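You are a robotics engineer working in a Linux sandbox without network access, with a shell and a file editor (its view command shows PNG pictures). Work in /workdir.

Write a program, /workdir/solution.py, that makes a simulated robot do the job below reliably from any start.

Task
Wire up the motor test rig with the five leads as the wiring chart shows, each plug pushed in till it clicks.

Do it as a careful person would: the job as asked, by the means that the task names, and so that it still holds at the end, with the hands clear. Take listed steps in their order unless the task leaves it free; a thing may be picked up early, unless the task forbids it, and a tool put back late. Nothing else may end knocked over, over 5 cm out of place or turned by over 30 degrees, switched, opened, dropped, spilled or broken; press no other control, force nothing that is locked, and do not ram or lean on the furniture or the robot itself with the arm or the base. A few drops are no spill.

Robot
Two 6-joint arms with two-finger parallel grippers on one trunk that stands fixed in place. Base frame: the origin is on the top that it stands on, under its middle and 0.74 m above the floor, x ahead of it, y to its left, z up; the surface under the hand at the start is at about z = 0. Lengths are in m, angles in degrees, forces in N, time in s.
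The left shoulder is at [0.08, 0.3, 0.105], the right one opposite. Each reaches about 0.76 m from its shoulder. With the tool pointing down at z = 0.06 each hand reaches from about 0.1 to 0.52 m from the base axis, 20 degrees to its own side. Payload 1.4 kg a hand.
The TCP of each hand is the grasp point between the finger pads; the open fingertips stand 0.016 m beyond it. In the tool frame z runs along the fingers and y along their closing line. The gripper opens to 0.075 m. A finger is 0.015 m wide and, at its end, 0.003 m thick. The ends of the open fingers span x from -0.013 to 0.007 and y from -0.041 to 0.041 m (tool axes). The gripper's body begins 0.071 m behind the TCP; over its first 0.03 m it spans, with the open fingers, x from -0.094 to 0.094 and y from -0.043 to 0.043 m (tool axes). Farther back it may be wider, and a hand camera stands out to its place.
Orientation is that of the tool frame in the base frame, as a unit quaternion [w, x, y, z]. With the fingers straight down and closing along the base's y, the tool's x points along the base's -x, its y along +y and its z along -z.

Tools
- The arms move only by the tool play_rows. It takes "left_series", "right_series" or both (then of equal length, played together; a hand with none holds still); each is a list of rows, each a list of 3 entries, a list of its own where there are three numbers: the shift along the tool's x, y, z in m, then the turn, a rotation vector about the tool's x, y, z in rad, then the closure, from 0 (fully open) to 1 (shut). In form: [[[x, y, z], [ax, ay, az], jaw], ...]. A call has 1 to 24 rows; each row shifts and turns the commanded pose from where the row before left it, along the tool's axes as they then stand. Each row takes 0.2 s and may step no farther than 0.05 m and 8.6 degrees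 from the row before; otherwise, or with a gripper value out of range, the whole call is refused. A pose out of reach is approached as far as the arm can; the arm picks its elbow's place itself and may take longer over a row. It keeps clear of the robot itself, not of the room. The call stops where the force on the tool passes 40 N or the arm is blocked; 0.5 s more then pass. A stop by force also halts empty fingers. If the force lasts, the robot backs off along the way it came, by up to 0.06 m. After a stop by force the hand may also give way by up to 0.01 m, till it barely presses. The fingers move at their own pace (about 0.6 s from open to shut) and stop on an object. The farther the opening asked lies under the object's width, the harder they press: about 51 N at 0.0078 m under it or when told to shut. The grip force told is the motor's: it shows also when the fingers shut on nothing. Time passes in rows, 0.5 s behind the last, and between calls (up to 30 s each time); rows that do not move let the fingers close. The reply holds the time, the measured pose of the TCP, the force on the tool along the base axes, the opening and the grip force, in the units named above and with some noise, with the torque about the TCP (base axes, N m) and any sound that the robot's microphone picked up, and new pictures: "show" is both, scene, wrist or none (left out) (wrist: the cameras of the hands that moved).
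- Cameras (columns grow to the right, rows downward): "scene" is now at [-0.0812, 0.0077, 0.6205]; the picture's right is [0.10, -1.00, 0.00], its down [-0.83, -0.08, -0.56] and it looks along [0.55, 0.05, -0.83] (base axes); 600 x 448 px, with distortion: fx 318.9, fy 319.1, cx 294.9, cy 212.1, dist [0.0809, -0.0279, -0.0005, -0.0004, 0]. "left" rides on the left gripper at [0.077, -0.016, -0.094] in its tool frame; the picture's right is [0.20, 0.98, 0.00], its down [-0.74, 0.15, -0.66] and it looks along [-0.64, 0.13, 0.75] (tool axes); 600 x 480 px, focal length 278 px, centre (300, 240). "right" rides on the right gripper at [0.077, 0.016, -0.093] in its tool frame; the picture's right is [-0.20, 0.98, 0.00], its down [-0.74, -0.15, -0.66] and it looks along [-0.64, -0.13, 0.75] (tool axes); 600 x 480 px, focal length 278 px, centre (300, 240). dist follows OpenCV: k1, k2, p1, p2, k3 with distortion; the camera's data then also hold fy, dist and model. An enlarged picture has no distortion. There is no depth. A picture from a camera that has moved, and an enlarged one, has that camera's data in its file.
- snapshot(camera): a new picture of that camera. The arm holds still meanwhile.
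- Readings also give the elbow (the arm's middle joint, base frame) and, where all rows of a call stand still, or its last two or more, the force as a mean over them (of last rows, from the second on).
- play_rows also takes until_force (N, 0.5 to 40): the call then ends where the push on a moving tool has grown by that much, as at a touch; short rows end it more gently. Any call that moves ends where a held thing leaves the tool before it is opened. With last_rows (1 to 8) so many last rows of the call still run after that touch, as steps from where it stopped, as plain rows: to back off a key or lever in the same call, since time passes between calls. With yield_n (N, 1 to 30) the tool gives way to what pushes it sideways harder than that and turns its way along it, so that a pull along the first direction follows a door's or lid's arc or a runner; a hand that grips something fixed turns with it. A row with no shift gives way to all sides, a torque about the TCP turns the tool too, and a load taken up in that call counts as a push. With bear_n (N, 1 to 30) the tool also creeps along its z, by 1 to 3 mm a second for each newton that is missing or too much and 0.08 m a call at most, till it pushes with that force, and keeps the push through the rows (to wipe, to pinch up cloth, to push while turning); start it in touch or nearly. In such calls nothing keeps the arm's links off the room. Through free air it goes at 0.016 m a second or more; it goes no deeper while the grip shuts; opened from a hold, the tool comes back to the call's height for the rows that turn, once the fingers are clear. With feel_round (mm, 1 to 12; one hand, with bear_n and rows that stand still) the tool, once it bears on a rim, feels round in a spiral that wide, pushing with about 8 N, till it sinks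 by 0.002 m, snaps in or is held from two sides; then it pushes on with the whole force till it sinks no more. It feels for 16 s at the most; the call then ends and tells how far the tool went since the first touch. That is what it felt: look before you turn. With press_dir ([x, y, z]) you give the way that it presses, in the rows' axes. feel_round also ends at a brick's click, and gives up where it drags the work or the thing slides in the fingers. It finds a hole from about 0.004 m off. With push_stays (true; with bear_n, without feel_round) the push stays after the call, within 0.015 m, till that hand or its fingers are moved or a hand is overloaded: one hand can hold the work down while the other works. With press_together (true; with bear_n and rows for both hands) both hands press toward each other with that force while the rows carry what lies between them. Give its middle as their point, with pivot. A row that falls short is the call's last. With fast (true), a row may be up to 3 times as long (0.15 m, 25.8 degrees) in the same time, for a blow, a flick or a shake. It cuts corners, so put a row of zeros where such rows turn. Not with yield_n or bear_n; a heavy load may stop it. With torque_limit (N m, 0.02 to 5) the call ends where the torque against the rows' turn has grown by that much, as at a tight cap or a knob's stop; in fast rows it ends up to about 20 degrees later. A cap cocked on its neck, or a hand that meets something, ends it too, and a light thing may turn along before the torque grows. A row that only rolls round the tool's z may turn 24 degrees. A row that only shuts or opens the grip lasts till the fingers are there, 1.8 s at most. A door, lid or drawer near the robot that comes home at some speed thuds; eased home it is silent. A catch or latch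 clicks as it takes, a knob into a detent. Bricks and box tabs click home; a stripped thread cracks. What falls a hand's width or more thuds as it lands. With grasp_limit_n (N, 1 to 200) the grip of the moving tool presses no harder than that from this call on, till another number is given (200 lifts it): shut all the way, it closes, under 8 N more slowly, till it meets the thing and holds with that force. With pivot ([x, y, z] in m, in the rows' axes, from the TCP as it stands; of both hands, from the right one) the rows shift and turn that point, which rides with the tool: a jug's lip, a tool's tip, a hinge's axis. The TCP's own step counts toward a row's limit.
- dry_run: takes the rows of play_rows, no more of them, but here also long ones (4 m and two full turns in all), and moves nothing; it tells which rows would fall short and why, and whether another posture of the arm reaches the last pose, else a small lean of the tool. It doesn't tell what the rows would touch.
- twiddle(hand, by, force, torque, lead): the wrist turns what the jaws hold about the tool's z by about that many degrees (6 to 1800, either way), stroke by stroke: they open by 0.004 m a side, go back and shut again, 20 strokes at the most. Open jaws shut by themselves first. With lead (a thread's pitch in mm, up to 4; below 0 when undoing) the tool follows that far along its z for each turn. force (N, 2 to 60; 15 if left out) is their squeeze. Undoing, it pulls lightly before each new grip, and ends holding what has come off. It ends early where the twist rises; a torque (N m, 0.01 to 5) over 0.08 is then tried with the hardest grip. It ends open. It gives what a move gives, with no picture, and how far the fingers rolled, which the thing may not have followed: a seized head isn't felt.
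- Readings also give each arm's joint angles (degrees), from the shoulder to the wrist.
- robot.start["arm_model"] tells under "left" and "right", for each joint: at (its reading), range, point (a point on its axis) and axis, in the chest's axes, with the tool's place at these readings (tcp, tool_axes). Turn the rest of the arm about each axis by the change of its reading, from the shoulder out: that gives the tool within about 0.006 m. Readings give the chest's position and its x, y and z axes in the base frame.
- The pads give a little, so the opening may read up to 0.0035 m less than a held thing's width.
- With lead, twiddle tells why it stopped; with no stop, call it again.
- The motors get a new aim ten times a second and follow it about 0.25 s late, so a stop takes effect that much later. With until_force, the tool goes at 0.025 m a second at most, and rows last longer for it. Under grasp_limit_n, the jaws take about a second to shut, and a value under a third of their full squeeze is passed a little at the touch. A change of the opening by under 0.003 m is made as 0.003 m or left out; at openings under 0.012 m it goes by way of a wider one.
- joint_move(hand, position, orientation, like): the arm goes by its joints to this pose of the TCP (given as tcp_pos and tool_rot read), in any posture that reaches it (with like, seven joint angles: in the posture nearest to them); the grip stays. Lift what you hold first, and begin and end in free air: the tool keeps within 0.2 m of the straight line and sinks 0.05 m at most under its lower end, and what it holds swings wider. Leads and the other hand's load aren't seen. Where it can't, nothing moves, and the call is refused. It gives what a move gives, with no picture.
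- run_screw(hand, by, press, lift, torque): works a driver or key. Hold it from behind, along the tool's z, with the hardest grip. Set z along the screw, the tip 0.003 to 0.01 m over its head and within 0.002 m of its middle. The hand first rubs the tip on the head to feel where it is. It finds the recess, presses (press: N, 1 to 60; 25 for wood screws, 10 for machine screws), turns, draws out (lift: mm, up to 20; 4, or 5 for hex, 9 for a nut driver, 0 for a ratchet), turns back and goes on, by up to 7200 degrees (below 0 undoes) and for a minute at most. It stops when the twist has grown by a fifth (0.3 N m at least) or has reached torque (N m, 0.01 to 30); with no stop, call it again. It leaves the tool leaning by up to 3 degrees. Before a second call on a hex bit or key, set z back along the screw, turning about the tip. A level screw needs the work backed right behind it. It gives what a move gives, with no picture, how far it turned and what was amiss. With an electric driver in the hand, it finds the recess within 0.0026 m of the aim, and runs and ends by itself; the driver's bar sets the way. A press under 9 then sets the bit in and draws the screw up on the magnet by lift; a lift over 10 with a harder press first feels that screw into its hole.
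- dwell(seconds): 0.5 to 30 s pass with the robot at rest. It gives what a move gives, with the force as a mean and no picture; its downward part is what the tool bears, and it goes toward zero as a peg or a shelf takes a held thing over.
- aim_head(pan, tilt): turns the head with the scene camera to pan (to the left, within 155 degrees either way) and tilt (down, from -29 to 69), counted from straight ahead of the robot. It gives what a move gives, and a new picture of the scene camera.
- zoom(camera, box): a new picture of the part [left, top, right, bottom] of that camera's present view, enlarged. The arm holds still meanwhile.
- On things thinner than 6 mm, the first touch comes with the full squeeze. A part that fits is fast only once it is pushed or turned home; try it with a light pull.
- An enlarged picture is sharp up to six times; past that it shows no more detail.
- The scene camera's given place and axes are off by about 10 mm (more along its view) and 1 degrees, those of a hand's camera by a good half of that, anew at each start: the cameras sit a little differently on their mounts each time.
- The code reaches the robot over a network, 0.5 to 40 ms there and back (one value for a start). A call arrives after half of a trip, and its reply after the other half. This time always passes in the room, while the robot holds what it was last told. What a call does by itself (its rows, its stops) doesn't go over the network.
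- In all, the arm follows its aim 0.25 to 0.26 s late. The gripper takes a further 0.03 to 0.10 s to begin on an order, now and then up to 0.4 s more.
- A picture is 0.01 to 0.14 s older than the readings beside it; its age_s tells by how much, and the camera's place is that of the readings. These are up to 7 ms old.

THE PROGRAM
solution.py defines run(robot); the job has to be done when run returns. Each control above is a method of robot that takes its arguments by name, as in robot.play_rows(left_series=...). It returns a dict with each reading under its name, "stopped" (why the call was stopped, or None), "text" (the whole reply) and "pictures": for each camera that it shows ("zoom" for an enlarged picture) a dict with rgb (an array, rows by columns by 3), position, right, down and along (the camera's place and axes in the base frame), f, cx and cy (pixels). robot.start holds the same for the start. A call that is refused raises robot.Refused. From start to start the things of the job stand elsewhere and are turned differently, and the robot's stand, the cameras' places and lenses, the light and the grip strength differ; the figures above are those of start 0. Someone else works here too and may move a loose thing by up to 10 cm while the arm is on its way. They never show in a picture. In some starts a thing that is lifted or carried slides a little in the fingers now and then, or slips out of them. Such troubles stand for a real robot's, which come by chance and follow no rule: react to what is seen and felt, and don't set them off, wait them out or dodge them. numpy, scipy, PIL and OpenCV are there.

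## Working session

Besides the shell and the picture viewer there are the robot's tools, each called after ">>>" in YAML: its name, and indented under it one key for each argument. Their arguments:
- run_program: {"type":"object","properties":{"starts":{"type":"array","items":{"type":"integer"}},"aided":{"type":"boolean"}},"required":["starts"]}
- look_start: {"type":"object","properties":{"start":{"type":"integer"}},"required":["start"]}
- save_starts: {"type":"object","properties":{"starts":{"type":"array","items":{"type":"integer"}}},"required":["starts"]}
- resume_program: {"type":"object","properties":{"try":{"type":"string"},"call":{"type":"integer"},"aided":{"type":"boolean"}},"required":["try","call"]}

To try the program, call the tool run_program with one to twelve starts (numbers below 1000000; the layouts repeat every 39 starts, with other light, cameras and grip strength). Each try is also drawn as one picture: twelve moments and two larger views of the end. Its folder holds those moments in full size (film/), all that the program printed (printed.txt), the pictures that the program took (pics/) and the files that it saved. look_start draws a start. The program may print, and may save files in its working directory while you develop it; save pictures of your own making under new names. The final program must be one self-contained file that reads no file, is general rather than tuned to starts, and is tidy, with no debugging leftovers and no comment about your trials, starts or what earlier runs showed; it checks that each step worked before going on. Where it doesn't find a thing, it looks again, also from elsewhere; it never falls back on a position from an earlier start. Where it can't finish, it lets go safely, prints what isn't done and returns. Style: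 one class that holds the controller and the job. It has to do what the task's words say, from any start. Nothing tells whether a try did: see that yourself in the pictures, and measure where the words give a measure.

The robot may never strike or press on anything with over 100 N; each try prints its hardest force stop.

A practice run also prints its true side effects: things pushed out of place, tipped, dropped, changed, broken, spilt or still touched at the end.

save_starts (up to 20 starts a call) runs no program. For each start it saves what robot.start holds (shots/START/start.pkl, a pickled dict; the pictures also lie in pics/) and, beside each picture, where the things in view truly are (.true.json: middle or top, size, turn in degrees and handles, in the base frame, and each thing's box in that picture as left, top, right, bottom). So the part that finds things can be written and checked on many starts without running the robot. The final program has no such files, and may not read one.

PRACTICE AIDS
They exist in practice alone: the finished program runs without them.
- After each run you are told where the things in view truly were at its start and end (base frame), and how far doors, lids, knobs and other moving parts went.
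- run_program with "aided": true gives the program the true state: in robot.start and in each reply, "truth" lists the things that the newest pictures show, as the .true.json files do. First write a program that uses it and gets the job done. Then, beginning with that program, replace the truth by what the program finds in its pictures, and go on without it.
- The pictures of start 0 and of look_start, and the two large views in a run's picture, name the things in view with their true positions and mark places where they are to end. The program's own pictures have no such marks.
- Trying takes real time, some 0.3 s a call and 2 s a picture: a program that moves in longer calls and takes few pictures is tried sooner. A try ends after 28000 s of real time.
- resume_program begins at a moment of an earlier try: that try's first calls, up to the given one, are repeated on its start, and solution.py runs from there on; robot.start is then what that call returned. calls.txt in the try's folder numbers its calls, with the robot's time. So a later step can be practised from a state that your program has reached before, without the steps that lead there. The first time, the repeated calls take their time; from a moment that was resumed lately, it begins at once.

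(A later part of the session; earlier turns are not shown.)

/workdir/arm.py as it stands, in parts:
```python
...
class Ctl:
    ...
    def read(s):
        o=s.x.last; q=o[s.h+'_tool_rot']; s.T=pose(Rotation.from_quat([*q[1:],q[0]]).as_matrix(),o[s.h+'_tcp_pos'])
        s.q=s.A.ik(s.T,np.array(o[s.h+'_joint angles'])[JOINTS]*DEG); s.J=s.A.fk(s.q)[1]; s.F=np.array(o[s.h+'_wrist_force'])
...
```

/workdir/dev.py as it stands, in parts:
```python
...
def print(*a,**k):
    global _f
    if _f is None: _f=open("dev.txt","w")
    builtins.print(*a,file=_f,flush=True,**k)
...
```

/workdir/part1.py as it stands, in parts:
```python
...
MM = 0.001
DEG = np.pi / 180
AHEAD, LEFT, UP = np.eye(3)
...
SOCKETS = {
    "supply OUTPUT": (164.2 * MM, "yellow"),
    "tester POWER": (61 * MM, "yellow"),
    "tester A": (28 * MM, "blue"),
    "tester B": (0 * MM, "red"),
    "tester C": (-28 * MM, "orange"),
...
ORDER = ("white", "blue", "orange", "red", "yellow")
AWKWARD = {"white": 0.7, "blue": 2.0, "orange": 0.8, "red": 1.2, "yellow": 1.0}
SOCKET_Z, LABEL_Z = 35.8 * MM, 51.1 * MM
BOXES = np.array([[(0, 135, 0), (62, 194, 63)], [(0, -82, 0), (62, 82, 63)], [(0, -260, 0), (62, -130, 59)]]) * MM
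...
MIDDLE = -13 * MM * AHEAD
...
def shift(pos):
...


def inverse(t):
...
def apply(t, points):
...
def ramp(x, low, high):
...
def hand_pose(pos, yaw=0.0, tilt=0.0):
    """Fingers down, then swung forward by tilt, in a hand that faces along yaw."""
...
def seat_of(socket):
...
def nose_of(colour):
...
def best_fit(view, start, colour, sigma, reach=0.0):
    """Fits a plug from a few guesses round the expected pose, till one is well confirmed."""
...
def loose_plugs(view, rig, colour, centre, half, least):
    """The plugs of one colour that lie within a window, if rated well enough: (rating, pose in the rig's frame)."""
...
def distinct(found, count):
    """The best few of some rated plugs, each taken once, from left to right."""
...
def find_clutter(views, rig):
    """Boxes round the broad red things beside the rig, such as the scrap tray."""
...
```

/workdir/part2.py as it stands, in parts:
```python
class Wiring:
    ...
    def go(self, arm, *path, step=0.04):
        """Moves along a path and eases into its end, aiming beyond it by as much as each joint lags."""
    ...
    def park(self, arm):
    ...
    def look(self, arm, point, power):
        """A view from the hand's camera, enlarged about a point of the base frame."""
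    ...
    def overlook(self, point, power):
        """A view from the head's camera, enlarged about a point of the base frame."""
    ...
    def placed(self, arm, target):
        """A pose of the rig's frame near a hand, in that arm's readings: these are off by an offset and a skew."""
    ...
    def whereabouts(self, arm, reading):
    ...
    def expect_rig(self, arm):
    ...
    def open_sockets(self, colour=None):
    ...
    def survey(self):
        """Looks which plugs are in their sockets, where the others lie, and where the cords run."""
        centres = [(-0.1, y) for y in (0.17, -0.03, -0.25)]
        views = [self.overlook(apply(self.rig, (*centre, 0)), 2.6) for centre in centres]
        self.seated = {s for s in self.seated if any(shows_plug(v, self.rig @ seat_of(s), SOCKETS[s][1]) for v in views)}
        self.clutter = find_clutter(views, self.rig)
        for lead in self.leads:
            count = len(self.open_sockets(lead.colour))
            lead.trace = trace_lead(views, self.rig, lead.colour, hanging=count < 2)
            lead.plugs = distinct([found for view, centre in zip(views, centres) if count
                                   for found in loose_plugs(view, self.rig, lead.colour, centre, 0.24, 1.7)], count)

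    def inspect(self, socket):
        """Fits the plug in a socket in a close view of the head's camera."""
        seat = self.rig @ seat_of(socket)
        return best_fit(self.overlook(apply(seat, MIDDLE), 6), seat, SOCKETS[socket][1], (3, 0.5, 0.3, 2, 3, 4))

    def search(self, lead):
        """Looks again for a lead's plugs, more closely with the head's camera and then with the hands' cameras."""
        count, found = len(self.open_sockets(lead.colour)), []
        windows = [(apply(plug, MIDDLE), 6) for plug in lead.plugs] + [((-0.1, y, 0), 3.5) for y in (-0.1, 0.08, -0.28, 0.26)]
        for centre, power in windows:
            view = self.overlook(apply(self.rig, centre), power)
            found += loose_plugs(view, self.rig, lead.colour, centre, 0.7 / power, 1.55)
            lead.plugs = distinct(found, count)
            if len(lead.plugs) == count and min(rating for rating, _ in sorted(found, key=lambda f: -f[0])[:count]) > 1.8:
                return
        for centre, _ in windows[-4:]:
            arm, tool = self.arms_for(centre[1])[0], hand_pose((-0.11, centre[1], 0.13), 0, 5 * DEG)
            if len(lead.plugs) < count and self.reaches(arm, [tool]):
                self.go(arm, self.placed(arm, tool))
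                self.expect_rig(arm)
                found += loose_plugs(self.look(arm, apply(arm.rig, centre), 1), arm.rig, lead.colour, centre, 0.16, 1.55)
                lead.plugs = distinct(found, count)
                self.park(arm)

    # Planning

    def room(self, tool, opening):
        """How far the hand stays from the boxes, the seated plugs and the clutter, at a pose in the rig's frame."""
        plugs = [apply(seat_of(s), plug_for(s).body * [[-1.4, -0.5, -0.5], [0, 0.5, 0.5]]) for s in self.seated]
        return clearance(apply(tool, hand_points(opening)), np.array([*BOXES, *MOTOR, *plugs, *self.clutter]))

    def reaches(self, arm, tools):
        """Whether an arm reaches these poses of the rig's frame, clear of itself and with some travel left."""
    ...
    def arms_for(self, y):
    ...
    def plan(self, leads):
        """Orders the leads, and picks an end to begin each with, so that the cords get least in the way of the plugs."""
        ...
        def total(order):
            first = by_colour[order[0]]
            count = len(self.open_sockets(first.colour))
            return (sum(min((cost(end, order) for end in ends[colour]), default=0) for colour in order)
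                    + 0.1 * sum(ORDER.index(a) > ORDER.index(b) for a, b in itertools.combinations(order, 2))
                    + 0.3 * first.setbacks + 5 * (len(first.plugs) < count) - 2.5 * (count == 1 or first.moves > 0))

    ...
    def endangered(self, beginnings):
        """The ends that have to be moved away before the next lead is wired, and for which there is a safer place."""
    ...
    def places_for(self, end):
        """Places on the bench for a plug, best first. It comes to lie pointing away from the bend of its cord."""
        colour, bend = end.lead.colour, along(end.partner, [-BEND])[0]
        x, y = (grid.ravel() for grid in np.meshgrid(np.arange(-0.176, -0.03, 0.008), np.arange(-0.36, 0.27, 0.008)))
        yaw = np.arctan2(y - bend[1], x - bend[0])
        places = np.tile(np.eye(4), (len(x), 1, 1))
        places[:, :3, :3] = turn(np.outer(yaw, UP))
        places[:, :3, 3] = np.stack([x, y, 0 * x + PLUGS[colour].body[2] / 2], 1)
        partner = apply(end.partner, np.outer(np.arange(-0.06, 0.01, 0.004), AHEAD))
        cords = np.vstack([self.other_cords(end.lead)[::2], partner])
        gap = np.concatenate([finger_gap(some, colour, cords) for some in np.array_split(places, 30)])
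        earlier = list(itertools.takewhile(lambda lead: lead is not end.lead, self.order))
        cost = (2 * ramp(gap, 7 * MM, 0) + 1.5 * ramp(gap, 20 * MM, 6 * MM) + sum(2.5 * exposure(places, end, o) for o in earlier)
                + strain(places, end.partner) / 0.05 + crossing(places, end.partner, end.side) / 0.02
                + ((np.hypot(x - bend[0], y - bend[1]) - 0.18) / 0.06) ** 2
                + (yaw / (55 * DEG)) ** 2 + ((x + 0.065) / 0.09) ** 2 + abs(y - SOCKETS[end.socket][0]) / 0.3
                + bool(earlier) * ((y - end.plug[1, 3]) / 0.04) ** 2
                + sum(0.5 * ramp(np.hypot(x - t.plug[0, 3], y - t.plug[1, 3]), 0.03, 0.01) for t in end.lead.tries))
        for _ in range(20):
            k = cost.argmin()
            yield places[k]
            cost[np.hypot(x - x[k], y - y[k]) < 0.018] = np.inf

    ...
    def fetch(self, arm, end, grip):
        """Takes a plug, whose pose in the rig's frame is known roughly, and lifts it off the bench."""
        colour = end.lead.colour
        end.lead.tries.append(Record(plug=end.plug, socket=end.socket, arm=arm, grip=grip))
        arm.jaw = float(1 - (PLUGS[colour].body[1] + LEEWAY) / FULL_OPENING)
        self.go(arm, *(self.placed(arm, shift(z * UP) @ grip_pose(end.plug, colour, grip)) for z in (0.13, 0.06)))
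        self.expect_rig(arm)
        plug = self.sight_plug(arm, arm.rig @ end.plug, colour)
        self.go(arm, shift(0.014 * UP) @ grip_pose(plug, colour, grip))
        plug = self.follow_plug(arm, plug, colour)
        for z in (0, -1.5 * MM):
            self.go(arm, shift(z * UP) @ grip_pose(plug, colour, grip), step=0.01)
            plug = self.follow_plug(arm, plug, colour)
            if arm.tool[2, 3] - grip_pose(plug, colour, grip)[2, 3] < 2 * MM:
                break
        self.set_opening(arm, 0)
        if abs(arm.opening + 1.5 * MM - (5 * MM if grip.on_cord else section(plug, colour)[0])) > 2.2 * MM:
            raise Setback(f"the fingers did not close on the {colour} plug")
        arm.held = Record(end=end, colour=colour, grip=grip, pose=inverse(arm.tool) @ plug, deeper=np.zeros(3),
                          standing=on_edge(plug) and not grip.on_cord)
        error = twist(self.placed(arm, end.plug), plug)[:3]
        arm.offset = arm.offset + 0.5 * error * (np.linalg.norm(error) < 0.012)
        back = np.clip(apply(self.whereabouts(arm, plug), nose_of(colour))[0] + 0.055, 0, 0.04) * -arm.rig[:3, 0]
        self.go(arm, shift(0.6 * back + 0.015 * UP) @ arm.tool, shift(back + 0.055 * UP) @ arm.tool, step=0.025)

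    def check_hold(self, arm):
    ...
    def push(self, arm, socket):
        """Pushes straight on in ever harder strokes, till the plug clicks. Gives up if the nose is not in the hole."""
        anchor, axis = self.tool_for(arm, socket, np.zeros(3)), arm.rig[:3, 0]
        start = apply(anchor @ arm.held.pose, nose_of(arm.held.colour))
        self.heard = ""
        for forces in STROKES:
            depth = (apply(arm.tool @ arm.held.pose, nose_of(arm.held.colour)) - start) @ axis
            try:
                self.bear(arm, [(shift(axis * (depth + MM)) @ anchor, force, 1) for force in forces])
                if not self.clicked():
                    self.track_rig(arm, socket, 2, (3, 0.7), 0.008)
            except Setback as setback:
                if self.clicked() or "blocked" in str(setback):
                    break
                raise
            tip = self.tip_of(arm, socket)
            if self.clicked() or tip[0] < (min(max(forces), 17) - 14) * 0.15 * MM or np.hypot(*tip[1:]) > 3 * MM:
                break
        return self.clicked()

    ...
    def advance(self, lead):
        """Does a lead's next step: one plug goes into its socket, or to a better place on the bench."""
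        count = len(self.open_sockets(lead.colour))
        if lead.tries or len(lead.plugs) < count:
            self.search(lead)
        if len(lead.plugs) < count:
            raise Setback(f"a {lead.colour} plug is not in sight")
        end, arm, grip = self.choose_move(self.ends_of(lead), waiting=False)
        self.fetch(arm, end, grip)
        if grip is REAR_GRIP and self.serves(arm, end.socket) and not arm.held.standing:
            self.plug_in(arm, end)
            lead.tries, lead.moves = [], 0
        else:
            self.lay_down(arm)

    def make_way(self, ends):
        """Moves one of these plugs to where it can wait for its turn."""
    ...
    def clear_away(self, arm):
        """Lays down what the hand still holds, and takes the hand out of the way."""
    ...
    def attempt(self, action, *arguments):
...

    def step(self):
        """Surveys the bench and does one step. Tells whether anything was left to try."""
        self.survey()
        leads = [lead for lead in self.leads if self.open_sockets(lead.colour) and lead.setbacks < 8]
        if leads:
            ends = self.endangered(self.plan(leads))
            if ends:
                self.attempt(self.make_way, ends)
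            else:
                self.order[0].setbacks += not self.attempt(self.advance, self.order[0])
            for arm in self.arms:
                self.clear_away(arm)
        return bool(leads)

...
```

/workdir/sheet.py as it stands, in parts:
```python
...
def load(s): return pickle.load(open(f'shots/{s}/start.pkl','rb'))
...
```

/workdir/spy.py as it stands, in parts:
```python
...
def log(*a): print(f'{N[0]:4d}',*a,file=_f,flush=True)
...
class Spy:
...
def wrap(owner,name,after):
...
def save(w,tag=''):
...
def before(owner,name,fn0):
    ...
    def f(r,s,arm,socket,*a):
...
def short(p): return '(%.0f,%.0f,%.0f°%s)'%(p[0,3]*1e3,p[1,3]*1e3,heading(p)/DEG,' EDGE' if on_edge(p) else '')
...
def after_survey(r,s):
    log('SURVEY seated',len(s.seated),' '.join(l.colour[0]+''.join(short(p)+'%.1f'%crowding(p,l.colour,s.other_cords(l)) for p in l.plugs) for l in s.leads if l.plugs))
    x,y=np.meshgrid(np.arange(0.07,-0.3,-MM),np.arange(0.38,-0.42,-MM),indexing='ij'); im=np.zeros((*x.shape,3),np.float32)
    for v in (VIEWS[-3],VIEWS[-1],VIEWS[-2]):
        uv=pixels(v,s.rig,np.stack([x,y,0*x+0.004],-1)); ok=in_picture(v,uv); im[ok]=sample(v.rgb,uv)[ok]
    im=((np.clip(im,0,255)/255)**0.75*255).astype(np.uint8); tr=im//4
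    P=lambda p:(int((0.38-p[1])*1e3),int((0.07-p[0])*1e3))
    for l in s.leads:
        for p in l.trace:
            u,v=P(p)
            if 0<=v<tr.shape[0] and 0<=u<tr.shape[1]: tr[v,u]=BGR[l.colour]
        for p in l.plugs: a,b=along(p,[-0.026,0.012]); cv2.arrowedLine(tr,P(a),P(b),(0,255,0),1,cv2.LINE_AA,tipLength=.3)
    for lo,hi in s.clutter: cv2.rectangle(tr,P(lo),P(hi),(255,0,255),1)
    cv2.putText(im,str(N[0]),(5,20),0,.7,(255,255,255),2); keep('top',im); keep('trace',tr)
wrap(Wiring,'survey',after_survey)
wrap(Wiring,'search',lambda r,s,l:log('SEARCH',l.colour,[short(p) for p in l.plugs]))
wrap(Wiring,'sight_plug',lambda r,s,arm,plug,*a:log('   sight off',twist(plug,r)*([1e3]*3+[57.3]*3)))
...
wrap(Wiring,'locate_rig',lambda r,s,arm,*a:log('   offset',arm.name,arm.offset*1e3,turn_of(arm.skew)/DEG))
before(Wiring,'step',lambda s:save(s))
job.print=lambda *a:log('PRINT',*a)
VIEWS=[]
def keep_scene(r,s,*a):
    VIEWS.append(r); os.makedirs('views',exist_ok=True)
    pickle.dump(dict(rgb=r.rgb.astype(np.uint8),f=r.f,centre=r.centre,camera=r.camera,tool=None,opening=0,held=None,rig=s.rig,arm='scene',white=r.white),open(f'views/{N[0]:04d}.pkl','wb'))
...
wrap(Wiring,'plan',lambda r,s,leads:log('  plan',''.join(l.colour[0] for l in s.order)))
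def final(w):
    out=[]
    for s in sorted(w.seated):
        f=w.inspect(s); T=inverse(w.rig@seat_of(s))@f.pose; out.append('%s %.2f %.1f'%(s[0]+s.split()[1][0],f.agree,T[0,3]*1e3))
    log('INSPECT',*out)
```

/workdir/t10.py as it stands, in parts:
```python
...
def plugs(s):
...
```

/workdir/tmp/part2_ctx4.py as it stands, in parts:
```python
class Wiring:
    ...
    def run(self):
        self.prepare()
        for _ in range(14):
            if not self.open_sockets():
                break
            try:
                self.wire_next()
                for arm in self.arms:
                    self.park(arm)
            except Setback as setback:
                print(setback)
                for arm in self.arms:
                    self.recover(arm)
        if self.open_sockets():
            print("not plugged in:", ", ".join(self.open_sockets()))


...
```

```bash
cd /workdir; grep -l "pop" runs/*/dev.txt | tr '\n' ' '; echo; grep -h "heard" runs/03[5-9]*/dev.txt runs/04*/dev.txt | sed -E 's/^ *[0-9]+ +# //' | sed -E 's/[0-9.]+/N/g' | sort | uniq -c | sort -rn | head -12 | cut -c1-200; for f in $(grep -l "pop" runs/0[34]*/dev.txt); do echo $f; grep -A400 -m1 "pop" $f | grep -E "pop|SURVEY|FETCH" | head -4 | cut -c1-170; done; python3 - <<'EOF'
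import pickle,numpy as np
L=pickle.load(open('/workdir/tmp/layouts.pkl','rb'))
print(np.sort([round(v[0][1,3],3) for v in L.values()]))
EOF
```

```text
runs/034_start0/dev.txt runs/041_start20/dev.txt 
    229 ['heard: snap']
      4 ['heard: snap', 'stopped in row N (left hand): the arm was blocked; the commanded pose is now the measured one']
      2 ['heard: pop']
runs/034_start0/dev.txt
 188    # ['heard: pop', 'stops so far: 1']
 199 FETCH right orange [ -50.1 -242.3    5.8][ 0.   0.3 -6.8] grip [180.  30. 180.]
 225    # ['heard: pop', 'stops so far: 2']
 235 FETCH right orange [ -50.1 -241.8    6.1][-0.   0.2 -5.4] grip [180.  30. 180.]
runs/041_start20/dev.txt
 222    # ['heard: pop']
 291 SURVEY seated 4 o(-47,80,27°)0.0(-44,14,13°)1.0 r(-71,-290,6°)0.0(-66,-341,6°)0.0 y(-101,106,4°)0.0(-98,53,5°)0.0
 293 FETCH left orange (-48,79,26°) grip -24 1 30 to tester C
 323 SURVEY seated 5 o(-9,-42,9°)1.0 r(-71,-290,6°)0.0(-66,-342,6°)0.0 y(-101,106,4°)0.0(-97,53,4°)0.0
[-0.037 -0.024  0.019  0.02   0.024  0.024  0.024  0.037  0.054  0.055
  0.058  0.061  0.063  0.063  0.064  0.066  0.066  0.066  0.066  0.067
  0.069  0.071  0.071  0.071  0.072  0.073  0.075  0.077  0.082  0.082
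  0.083  0.089  0.092  0.099  0.1    0.126  0.128  0.166  0.18 ]
```

```bash
cd /workdir; grep -E "pop|SURVEY|FETCH|PUSH|PRINT" runs/041_start20/dev.txt | sed -n '14,34p' | cut -c1-150; awk '$1>=214 && $1<=226' runs/041_start20/dev.txt | cut -c1-170 | head -24
```

```text
 154 FETCH left orange (-25,89,-7°) grip -24 1 30 to tester C
 185 PUSH tester C True F [-13.5   0.   -2. ]
 192 SURVEY seated 5 o(-58,20,54°)1.0 r(-71,-290,6°)0.0(-66,-342,6°)0.0 y(-101,106,4°)0.0(-98,53,4°)0.0
 193 FETCH right orange (-58,20,54°) grip -68 1 30 to motor C
 212 SURVEY seated 5 o(-18,49,64°)1.0 r(-71,-290,6°)0.0(-66,-342,6°)0.0 y(-101,106,4°)0.0(-98,53,4°)0.0
 214 FETCH left orange (-19,48,59°) grip -56 -1 0 to motor C
 222    # ['heard: pop']
 291 SURVEY seated 4 o(-47,80,27°)0.0(-44,14,13°)1.0 r(-71,-290,6°)0.0(-66,-341,6°)0.0 y(-101,106,4°)0.0(-98,53,5°)0.0
 293 FETCH left orange (-48,79,26°) grip -24 1 30 to tester C
 316 PUSH tester C True F [-12.6   0.   -2. ]
 323 SURVEY seated 5 o(-9,-42,9°)1.0 r(-71,-290,6°)0.0(-66,-342,6°)0.0 y(-101,106,4°)0.0(-97,53,4°)0.0
 324 FETCH right orange (-9,-42,9°) grip -50 1 30 to motor C
 343 SURVEY seated 5 r(-71,-290,6°)0.0(-66,-341,6°)0.0 y(-101,106,4°)0.0(-97,53,4°)0.0
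 344 FETCH right red (-71,-290,6°) grip -24 1 30 to motor B
 380 PUSH motor B False F [-13.4   0.5  -4.1]
 401 PUSH motor B True F [-12.7  -0.6  -4. ]
 408 SURVEY seated 6 r(-67,-345,-42°)0.0 y(-101,106,4°)0.0(-97,53,4°)0.0
 409 FETCH right red (-67,-345,-42°) grip -24 1 30 to tester B
 440 PUSH tester B True F [-13.8  -1.9  -3.6]
 447 SURVEY seated 7 o(-36,-100,-44°)0.0 y(-101,106,4°)0.0(-97,53,4°)0.0
 449 FETCH right orange (-36,-99,-44°) grip -24 1 30 to motor C
 214 FETCH left orange (-19,48,59°) grip -56 -1 0 to motor C
 216   go left [334.6   8.2  78.9] miss [ 5.2  0.1  7.6 -0.6 -0.9  1.3] F [ 1. -1.  0.] w 23.5
 217     plug orange 0.80 [366.7  61.3  11.8][-4.1 -5.4 61.4] in grip [-44.2  -7.8 -82.9][  0.6  23.1 178.6]
 217    sight off [-2.3  3.   4.7  7.7  0.4  0.6]
 218   go left [336.5   6.   35.8] miss [ 1.4 -1.7  6.6 -0.6 -0.5  0.1] F [0.7 1.2 3.4] w 23.5
 219     plug orange 0.86 [365.5  62.3   5.6][ 0.   0.4 60.5] in grip [-64.7  -4.5 -53.2][  0.5  30.1 178.9]
 220   go left [334.5   7.5  15.6] miss [ 5.3 -3.3 11.7 -0.7 -2.3  0. ] F [-0.4  1.   9.4] w 23.4
 221     plug orange 0.87 [364.6  62.8   4.9][ 0.   0.3 61.1] in grip [-70.5  -8.4 -40.5][   2.9   30.7 -179.3]
 222    # ['heard: pop']
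 222   go left [334.2   7.6  13.4] miss [ 4.2 -0.6  4.1 -0.5 -1.5  0.2] F [-0.3 -0.2  5. ] w 23.6
 223     plug orange 0.91 [365.   64.3   5. ][-0.   1.3 58.4] in grip [-75.5  -4.6 -31.9][ -0.2  31.7 176.5]
 225   go left [299.3   5.5  70.1] miss [ 0.9 -1.7 -6.   0.6  0.1  0.3] F [ 0.5  0.3 -1. ] w 1.6
```

```bash
cd /workdir; cp part1.py tmp/part1_ctx7.py; cp part2.py tmp/part2_ctx7.py; python3 - <<'EOF'
p=open('part2.py').read()
def rep(a,b):
    global p
    assert p.count(a)==1,(p.count(a),a)
    p=p.replace(a,b)
rep('''        self.clutter = find_clutter(views, self.rig)
        for lead in self.leads:
''','''        if not self.open_sockets():
            self.seated = {socket for socket in SOCKETS if not any(plug[0, 3] < -4 * MM for plug in self.inspect(socket))}
        self.clutter = find_clutter(views, self.rig)
        for lead in self.leads:
''')
rep('''                                   for found in loose_plugs(view, self.rig, lead.colour, centre, 0.24, 1.7)], count)
''','''                                   for found in loose_plugs(view, self.rig, lead.colour, centre, 0.24, 1.7)], count)
            if lead.tries or len(lead.plugs) < count:
                self.look_closer(lead)
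''')
a=p.index('    def inspect(self, socket):'); b=p.index('    # Planning')
p=p[:a]+'''    def inspect(self, socket):
        """The pose of the plug in a socket, if a close view of the head's camera shows one there."""
        seat = self.rig @ seat_of(socket)
        fit = best_fit(self.overlook(apply(seat, MIDDLE), 6), seat, SOCKETS[socket][1], (3, 0.5, 0.3, 2, 3, 4))
        return [inverse(self.rig) @ fit.pose] if fit.agree > 0.65 else []

    def look_closer(self, lead):
        """Looks for a lead's loose plugs in enlarged views. One may also stick in its socket without being home."""
        sockets = self.open_sockets(lead.colour)
        found = [(2.5, plug) for socket in sockets for plug in self.inspect(socket)]
        for centre, power in [(apply(plug, MIDDLE), 6) for plug in lead.plugs] + [((-0.1, y, 0), 3.5) for y in PATCHES]:
            view = self.overlook(apply(self.rig, centre), power)
            found += loose_plugs(view, self.rig, lead.colour, centre, 0.7 / power, 1.55)
            lead.plugs = distinct(found, len(sockets))
            if len(distinct([f for f in found if f[0] > 1.8], len(sockets))) == len(sockets):
                break

    def search(self, lead):
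        """Looks for a lead's missing plugs from elsewhere, with the hands' cameras."""
        count, found = len(self.open_sockets(lead.colour)), [(2.5, plug) for plug in lead.plugs]
        for y in PATCHES:
            arm, tool, centre = self.arms_for(y)[0], hand_pose((-0.11, y, 0.13), 0, 5 * DEG), (-0.1, y, 0)
            if len(lead.plugs) < count and self.reaches(arm, [tool]):
                self.go(arm, self.placed(arm, tool))
                self.expect_rig(arm)
                found += loose_plugs(self.look(arm, apply(arm.rig, centre), 1), arm.rig, lead.colour, centre, 0.16, 1.55)
                lead.plugs = distinct(found, count)
                self.park(arm)

'''+p[b:]
rep('''        if lead.tries or len(lead.plugs) < count:
            self.search(lead)
        if len(lead.plugs) < count:
''','''        self.search(lead)
        if len(lead.plugs) < count:
''')
rep('''                    + 0.1 * sum(ORDER.index(a) > ORDER.index(b) for a, b in itertools.combinations(order, 2))
''','''                    + sum((ORDER.index(a) > ORDER.index(b)) * (0.5 if a not in INNER and b in INNER else 0.1)
                          for a, b in itertools.combinations(order, 2))
''')
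rep('''                + bool(earlier) * ((y - end.plug[1, 3]) / 0.04) ** 2
''','''                + bool(earlier) * (((y - end.plug[1, 3]) / 0.04) ** 2 + 0.5 * ramp(end.plug[0, 3] - x, 0, 0.04))
''')
rep('''        back = np.clip(apply(self.whereabouts(arm, plug), nose_of(colour))[0] + 0.055, 0, 0.04) * -arm.rig[:3, 0]
        self.go(arm, shift(0.6 * back + 0.015 * UP) @ arm.tool, shift(back + 0.055 * UP) @ arm.tool, step=0.025)
''','''        nose = apply(self.whereabouts(arm, plug), nose_of(colour))
        back, rise = np.clip(nose[0] + 0.055, 0, 0.04) * -arm.rig[:3, 0], 0.015 * (nose[2] < 0.025) * UP
        self.go(arm, shift(0.6 * back + rise) @ arm.tool, shift(back + 0.055 * UP) @ arm.tool, step=0.025)
''')
rep('''        except Setback as setback:
            print(setback)
            return False
''','''        except (Setback, ValueError) as setback:
            print(setback)
            return False
''')
a=p.index('    def step(self):')
p=p[:a]+'''    def unfinished(self):
        return [lead for lead in self.leads if self.open_sockets(lead.colour) and lead.setbacks < 8]

    def step(self):
        """Does the step that the latest survey calls for."""
        ends = self.endangered(self.plan(self.unfinished()))
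        if ends:
            self.make_way(ends)
        else:
            self.order[0].setbacks += not self.attempt(self.advance, self.order[0])

    def run(self):
        if any(self.attempt(self.prepare, pan) for pan in (0, 8, -8)):
            for _ in range(45):
                if self.attempt(self.survey):
                    if not self.unfinished():
                        break
                    self.attempt(self.step)
                for arm in self.arms:
                    self.clear_away(arm)
        if self.open_sockets():
            print("not plugged in:", ", ".join(self.open_sockets()))
'''
open('part2.py','w').write(p)
p=open('part1.py').read()
rep('''SOCKET_Z, LABEL_Z =''','''# The leads that lie where the others are to hang, and the ys of the patches of the bench that are searched for plugs.
INNER, PATCHES = ("white", "blue"), (-0.1, 0.08, -0.28, 0.26)
SOCKET_Z, LABEL_Z =''')
open('part1.py','w').write(p)
p=open('spy.py').read()
rep("before(Wiring,'step',lambda s:save(s))","before(Wiring,'survey',lambda s:(save(s),VIEWS.clear()))")
rep("for v in (VIEWS[-3],VIEWS[-1],VIEWS[-2]):","for v in (VIEWS[0],VIEWS[2],VIEWS[1]):")
rep("wrap(Wiring,'search',lambda r,s,l:log('SEARCH',l.colour,[short(p) for p in l.plugs]))","wrap(Wiring,'look_closer',lambda r,s,l:log('CLOSER',l.colour,[short(p) for p in l.plugs]))\nwrap(Wiring,'inspect',lambda r,s,k:r and log('  inspect',k,'%.1f'%(r[0][0,3]*1e3)))")
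a=p.index('def final(w):')
p=p[:a]+'''def final(w):
    import resource; log('RSS',resource.getrusage(resource.RUSAGE_SELF).ru_maxrss//1000)
'''
rep("    VIEWS.append(r); os","    VIEWS.extend([r][:len(VIEWS)<3]); os")
open('spy.py','w').write(p)
EOF
cat part1.py part2.py > job.py; python3 t19.py | cut -c1-200
```

```text
0 [o(-55,23,3°)>(-80,24,-7°)] bR wR rLx oRx yR
1 bL? wR oRx rLx yR
2 wR bL rR*? U6.0 oRx yR
3 [w(-49,-17,7°)>(-120,-16,29°)] bR wR oRx rLx yR
4 [o(-64,-9,-9°)>(-88,0,-25°)] bR? wL oRx? rLx yR
5 [b(-89,-163,16°)>(-160,-128,38°)] wR [r(-45,-262,-15°)>(-32,-272,-4°)] oRx bR? rLx* yR
6 [o(-38,16,-9°)>(-72,24,-21°)] bR wR oRx rLx yL
7 [w(-60,-48,-8°)>(-56,-56,2°)] [o(-52,56,172°)>(-56,56,-7°)] bR wL oRx rLx yR
8 [w(-106,-101,-28°)>(-144,-96,-49°)] [w(-97,-56,-33°)>(-120,-48,-35°)] bR wL? oRx* rLx yL
9 wR bR oRx rLx yR
10 [b(-80,-132,9°)>(-64,-112,24°)] wR bR oRx rLx yL
11 [o(-94,-69,-25°)>(-136,-64,-44°)] wR [o(-73,-21,-24°)>(-96,-16,-28°)] bR rLx oL? yR
12 [w(-78,-112,18°)>(-120,-120,1°)] [w(-83,-60,17°)>(-72,-80,10°)] [o(-78,16,39°)>(-104,8,25°)] bR wR oRx rLx yL
13 [b(-124,-120,-0°)>(-152,-128,13°)] [w(-107,-79,-22°)>(-128,-72,-34°)] [w(-87,-31,-18°)>(-112,-48,-26°)] [o(-57,18,24°)>(-88,16,1°)] bR wR? oRx rLx yL
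14 [w(-104,-76,7°)>(-128,-80,-5°)] bR? wR? oRx rLx yR
15 [o(-79,-6,-9°)>(-88,0,-20°)] bL wL rLx oRx yR
16 [o(-36,58,26°)>(-72,48,11°)] bR wR oRx rLx yR
17 [b(-50,-143,-5°)>(-40,-112,17°)] wR bR oRx rLx yL
18 [o(-39,27,-12°)>(-80,32,2°)] [o(-50,-22,-13°)>(-104,-16,-12°)] bR wL oRx rLx yL
19 wR [o(-45,31,12°)>(-72,32,-5°)] bL oRx rLx
20 [w(-77,-115,-9°)>(-136,-112,-29°)] [o(-33,38,-7°)>(-40,56,-17°)] bLx wR oRx rLx yL
21 bR wR oRx rLx
22 bR wR oRx rLx yL
23 [w(-41,-17,-14°)>(-104,-8,-0°)] [o(-40,49,-3°)>(-72,48,-21°)] bR wR? oRx rLx yR*
24 bR? wR oRx*? rLx
25 wR [o(-80,0,6°)>(-96,0,-7°)] bR oRx rLx yR
26 wR [o(-41,37,-14°)>(-56,40,-31°)] bR oRx rLx yL
27 [w(-71,-38,-23°)>(-120,-32,-3°)] [o(-65,30,9°)>(-72,32,-8°)] bR wL oRx rLx yL
28 [w(-76,-33,20°)>(-120,-40,0°)] [o(-63,7,-8°)>(-80,16,-22°)] bR wL oRx rLx yL
29 [b(-106,-150,32°)>(-112,-160,44°)] wL bLx oRx rLx yL
30 wR rR oRx bR yL
31 wR bR oRx* rLx yR
32 [w(-91,-32,20°)>(-120,-8,42°)] bL wL rLx? yL?
33 [o(-66,18,17°)>(-88,16,1°)] bR? wR oRx rLx yL
34 [w(-77,-33,-1°)>(-128,-40,14°)] bR wL oRx rLx yL
35 bR wR oRx rLx yL
36 [o(-47,55,34°)>(-80,40,20°)] bL? wR oRx rLx yR
37 [o(-60,7,7°)>(-96,8,-2°)] bR wR oRx rLx yL
38 bR wR rLx oRx yL
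3.4483439922332764
```

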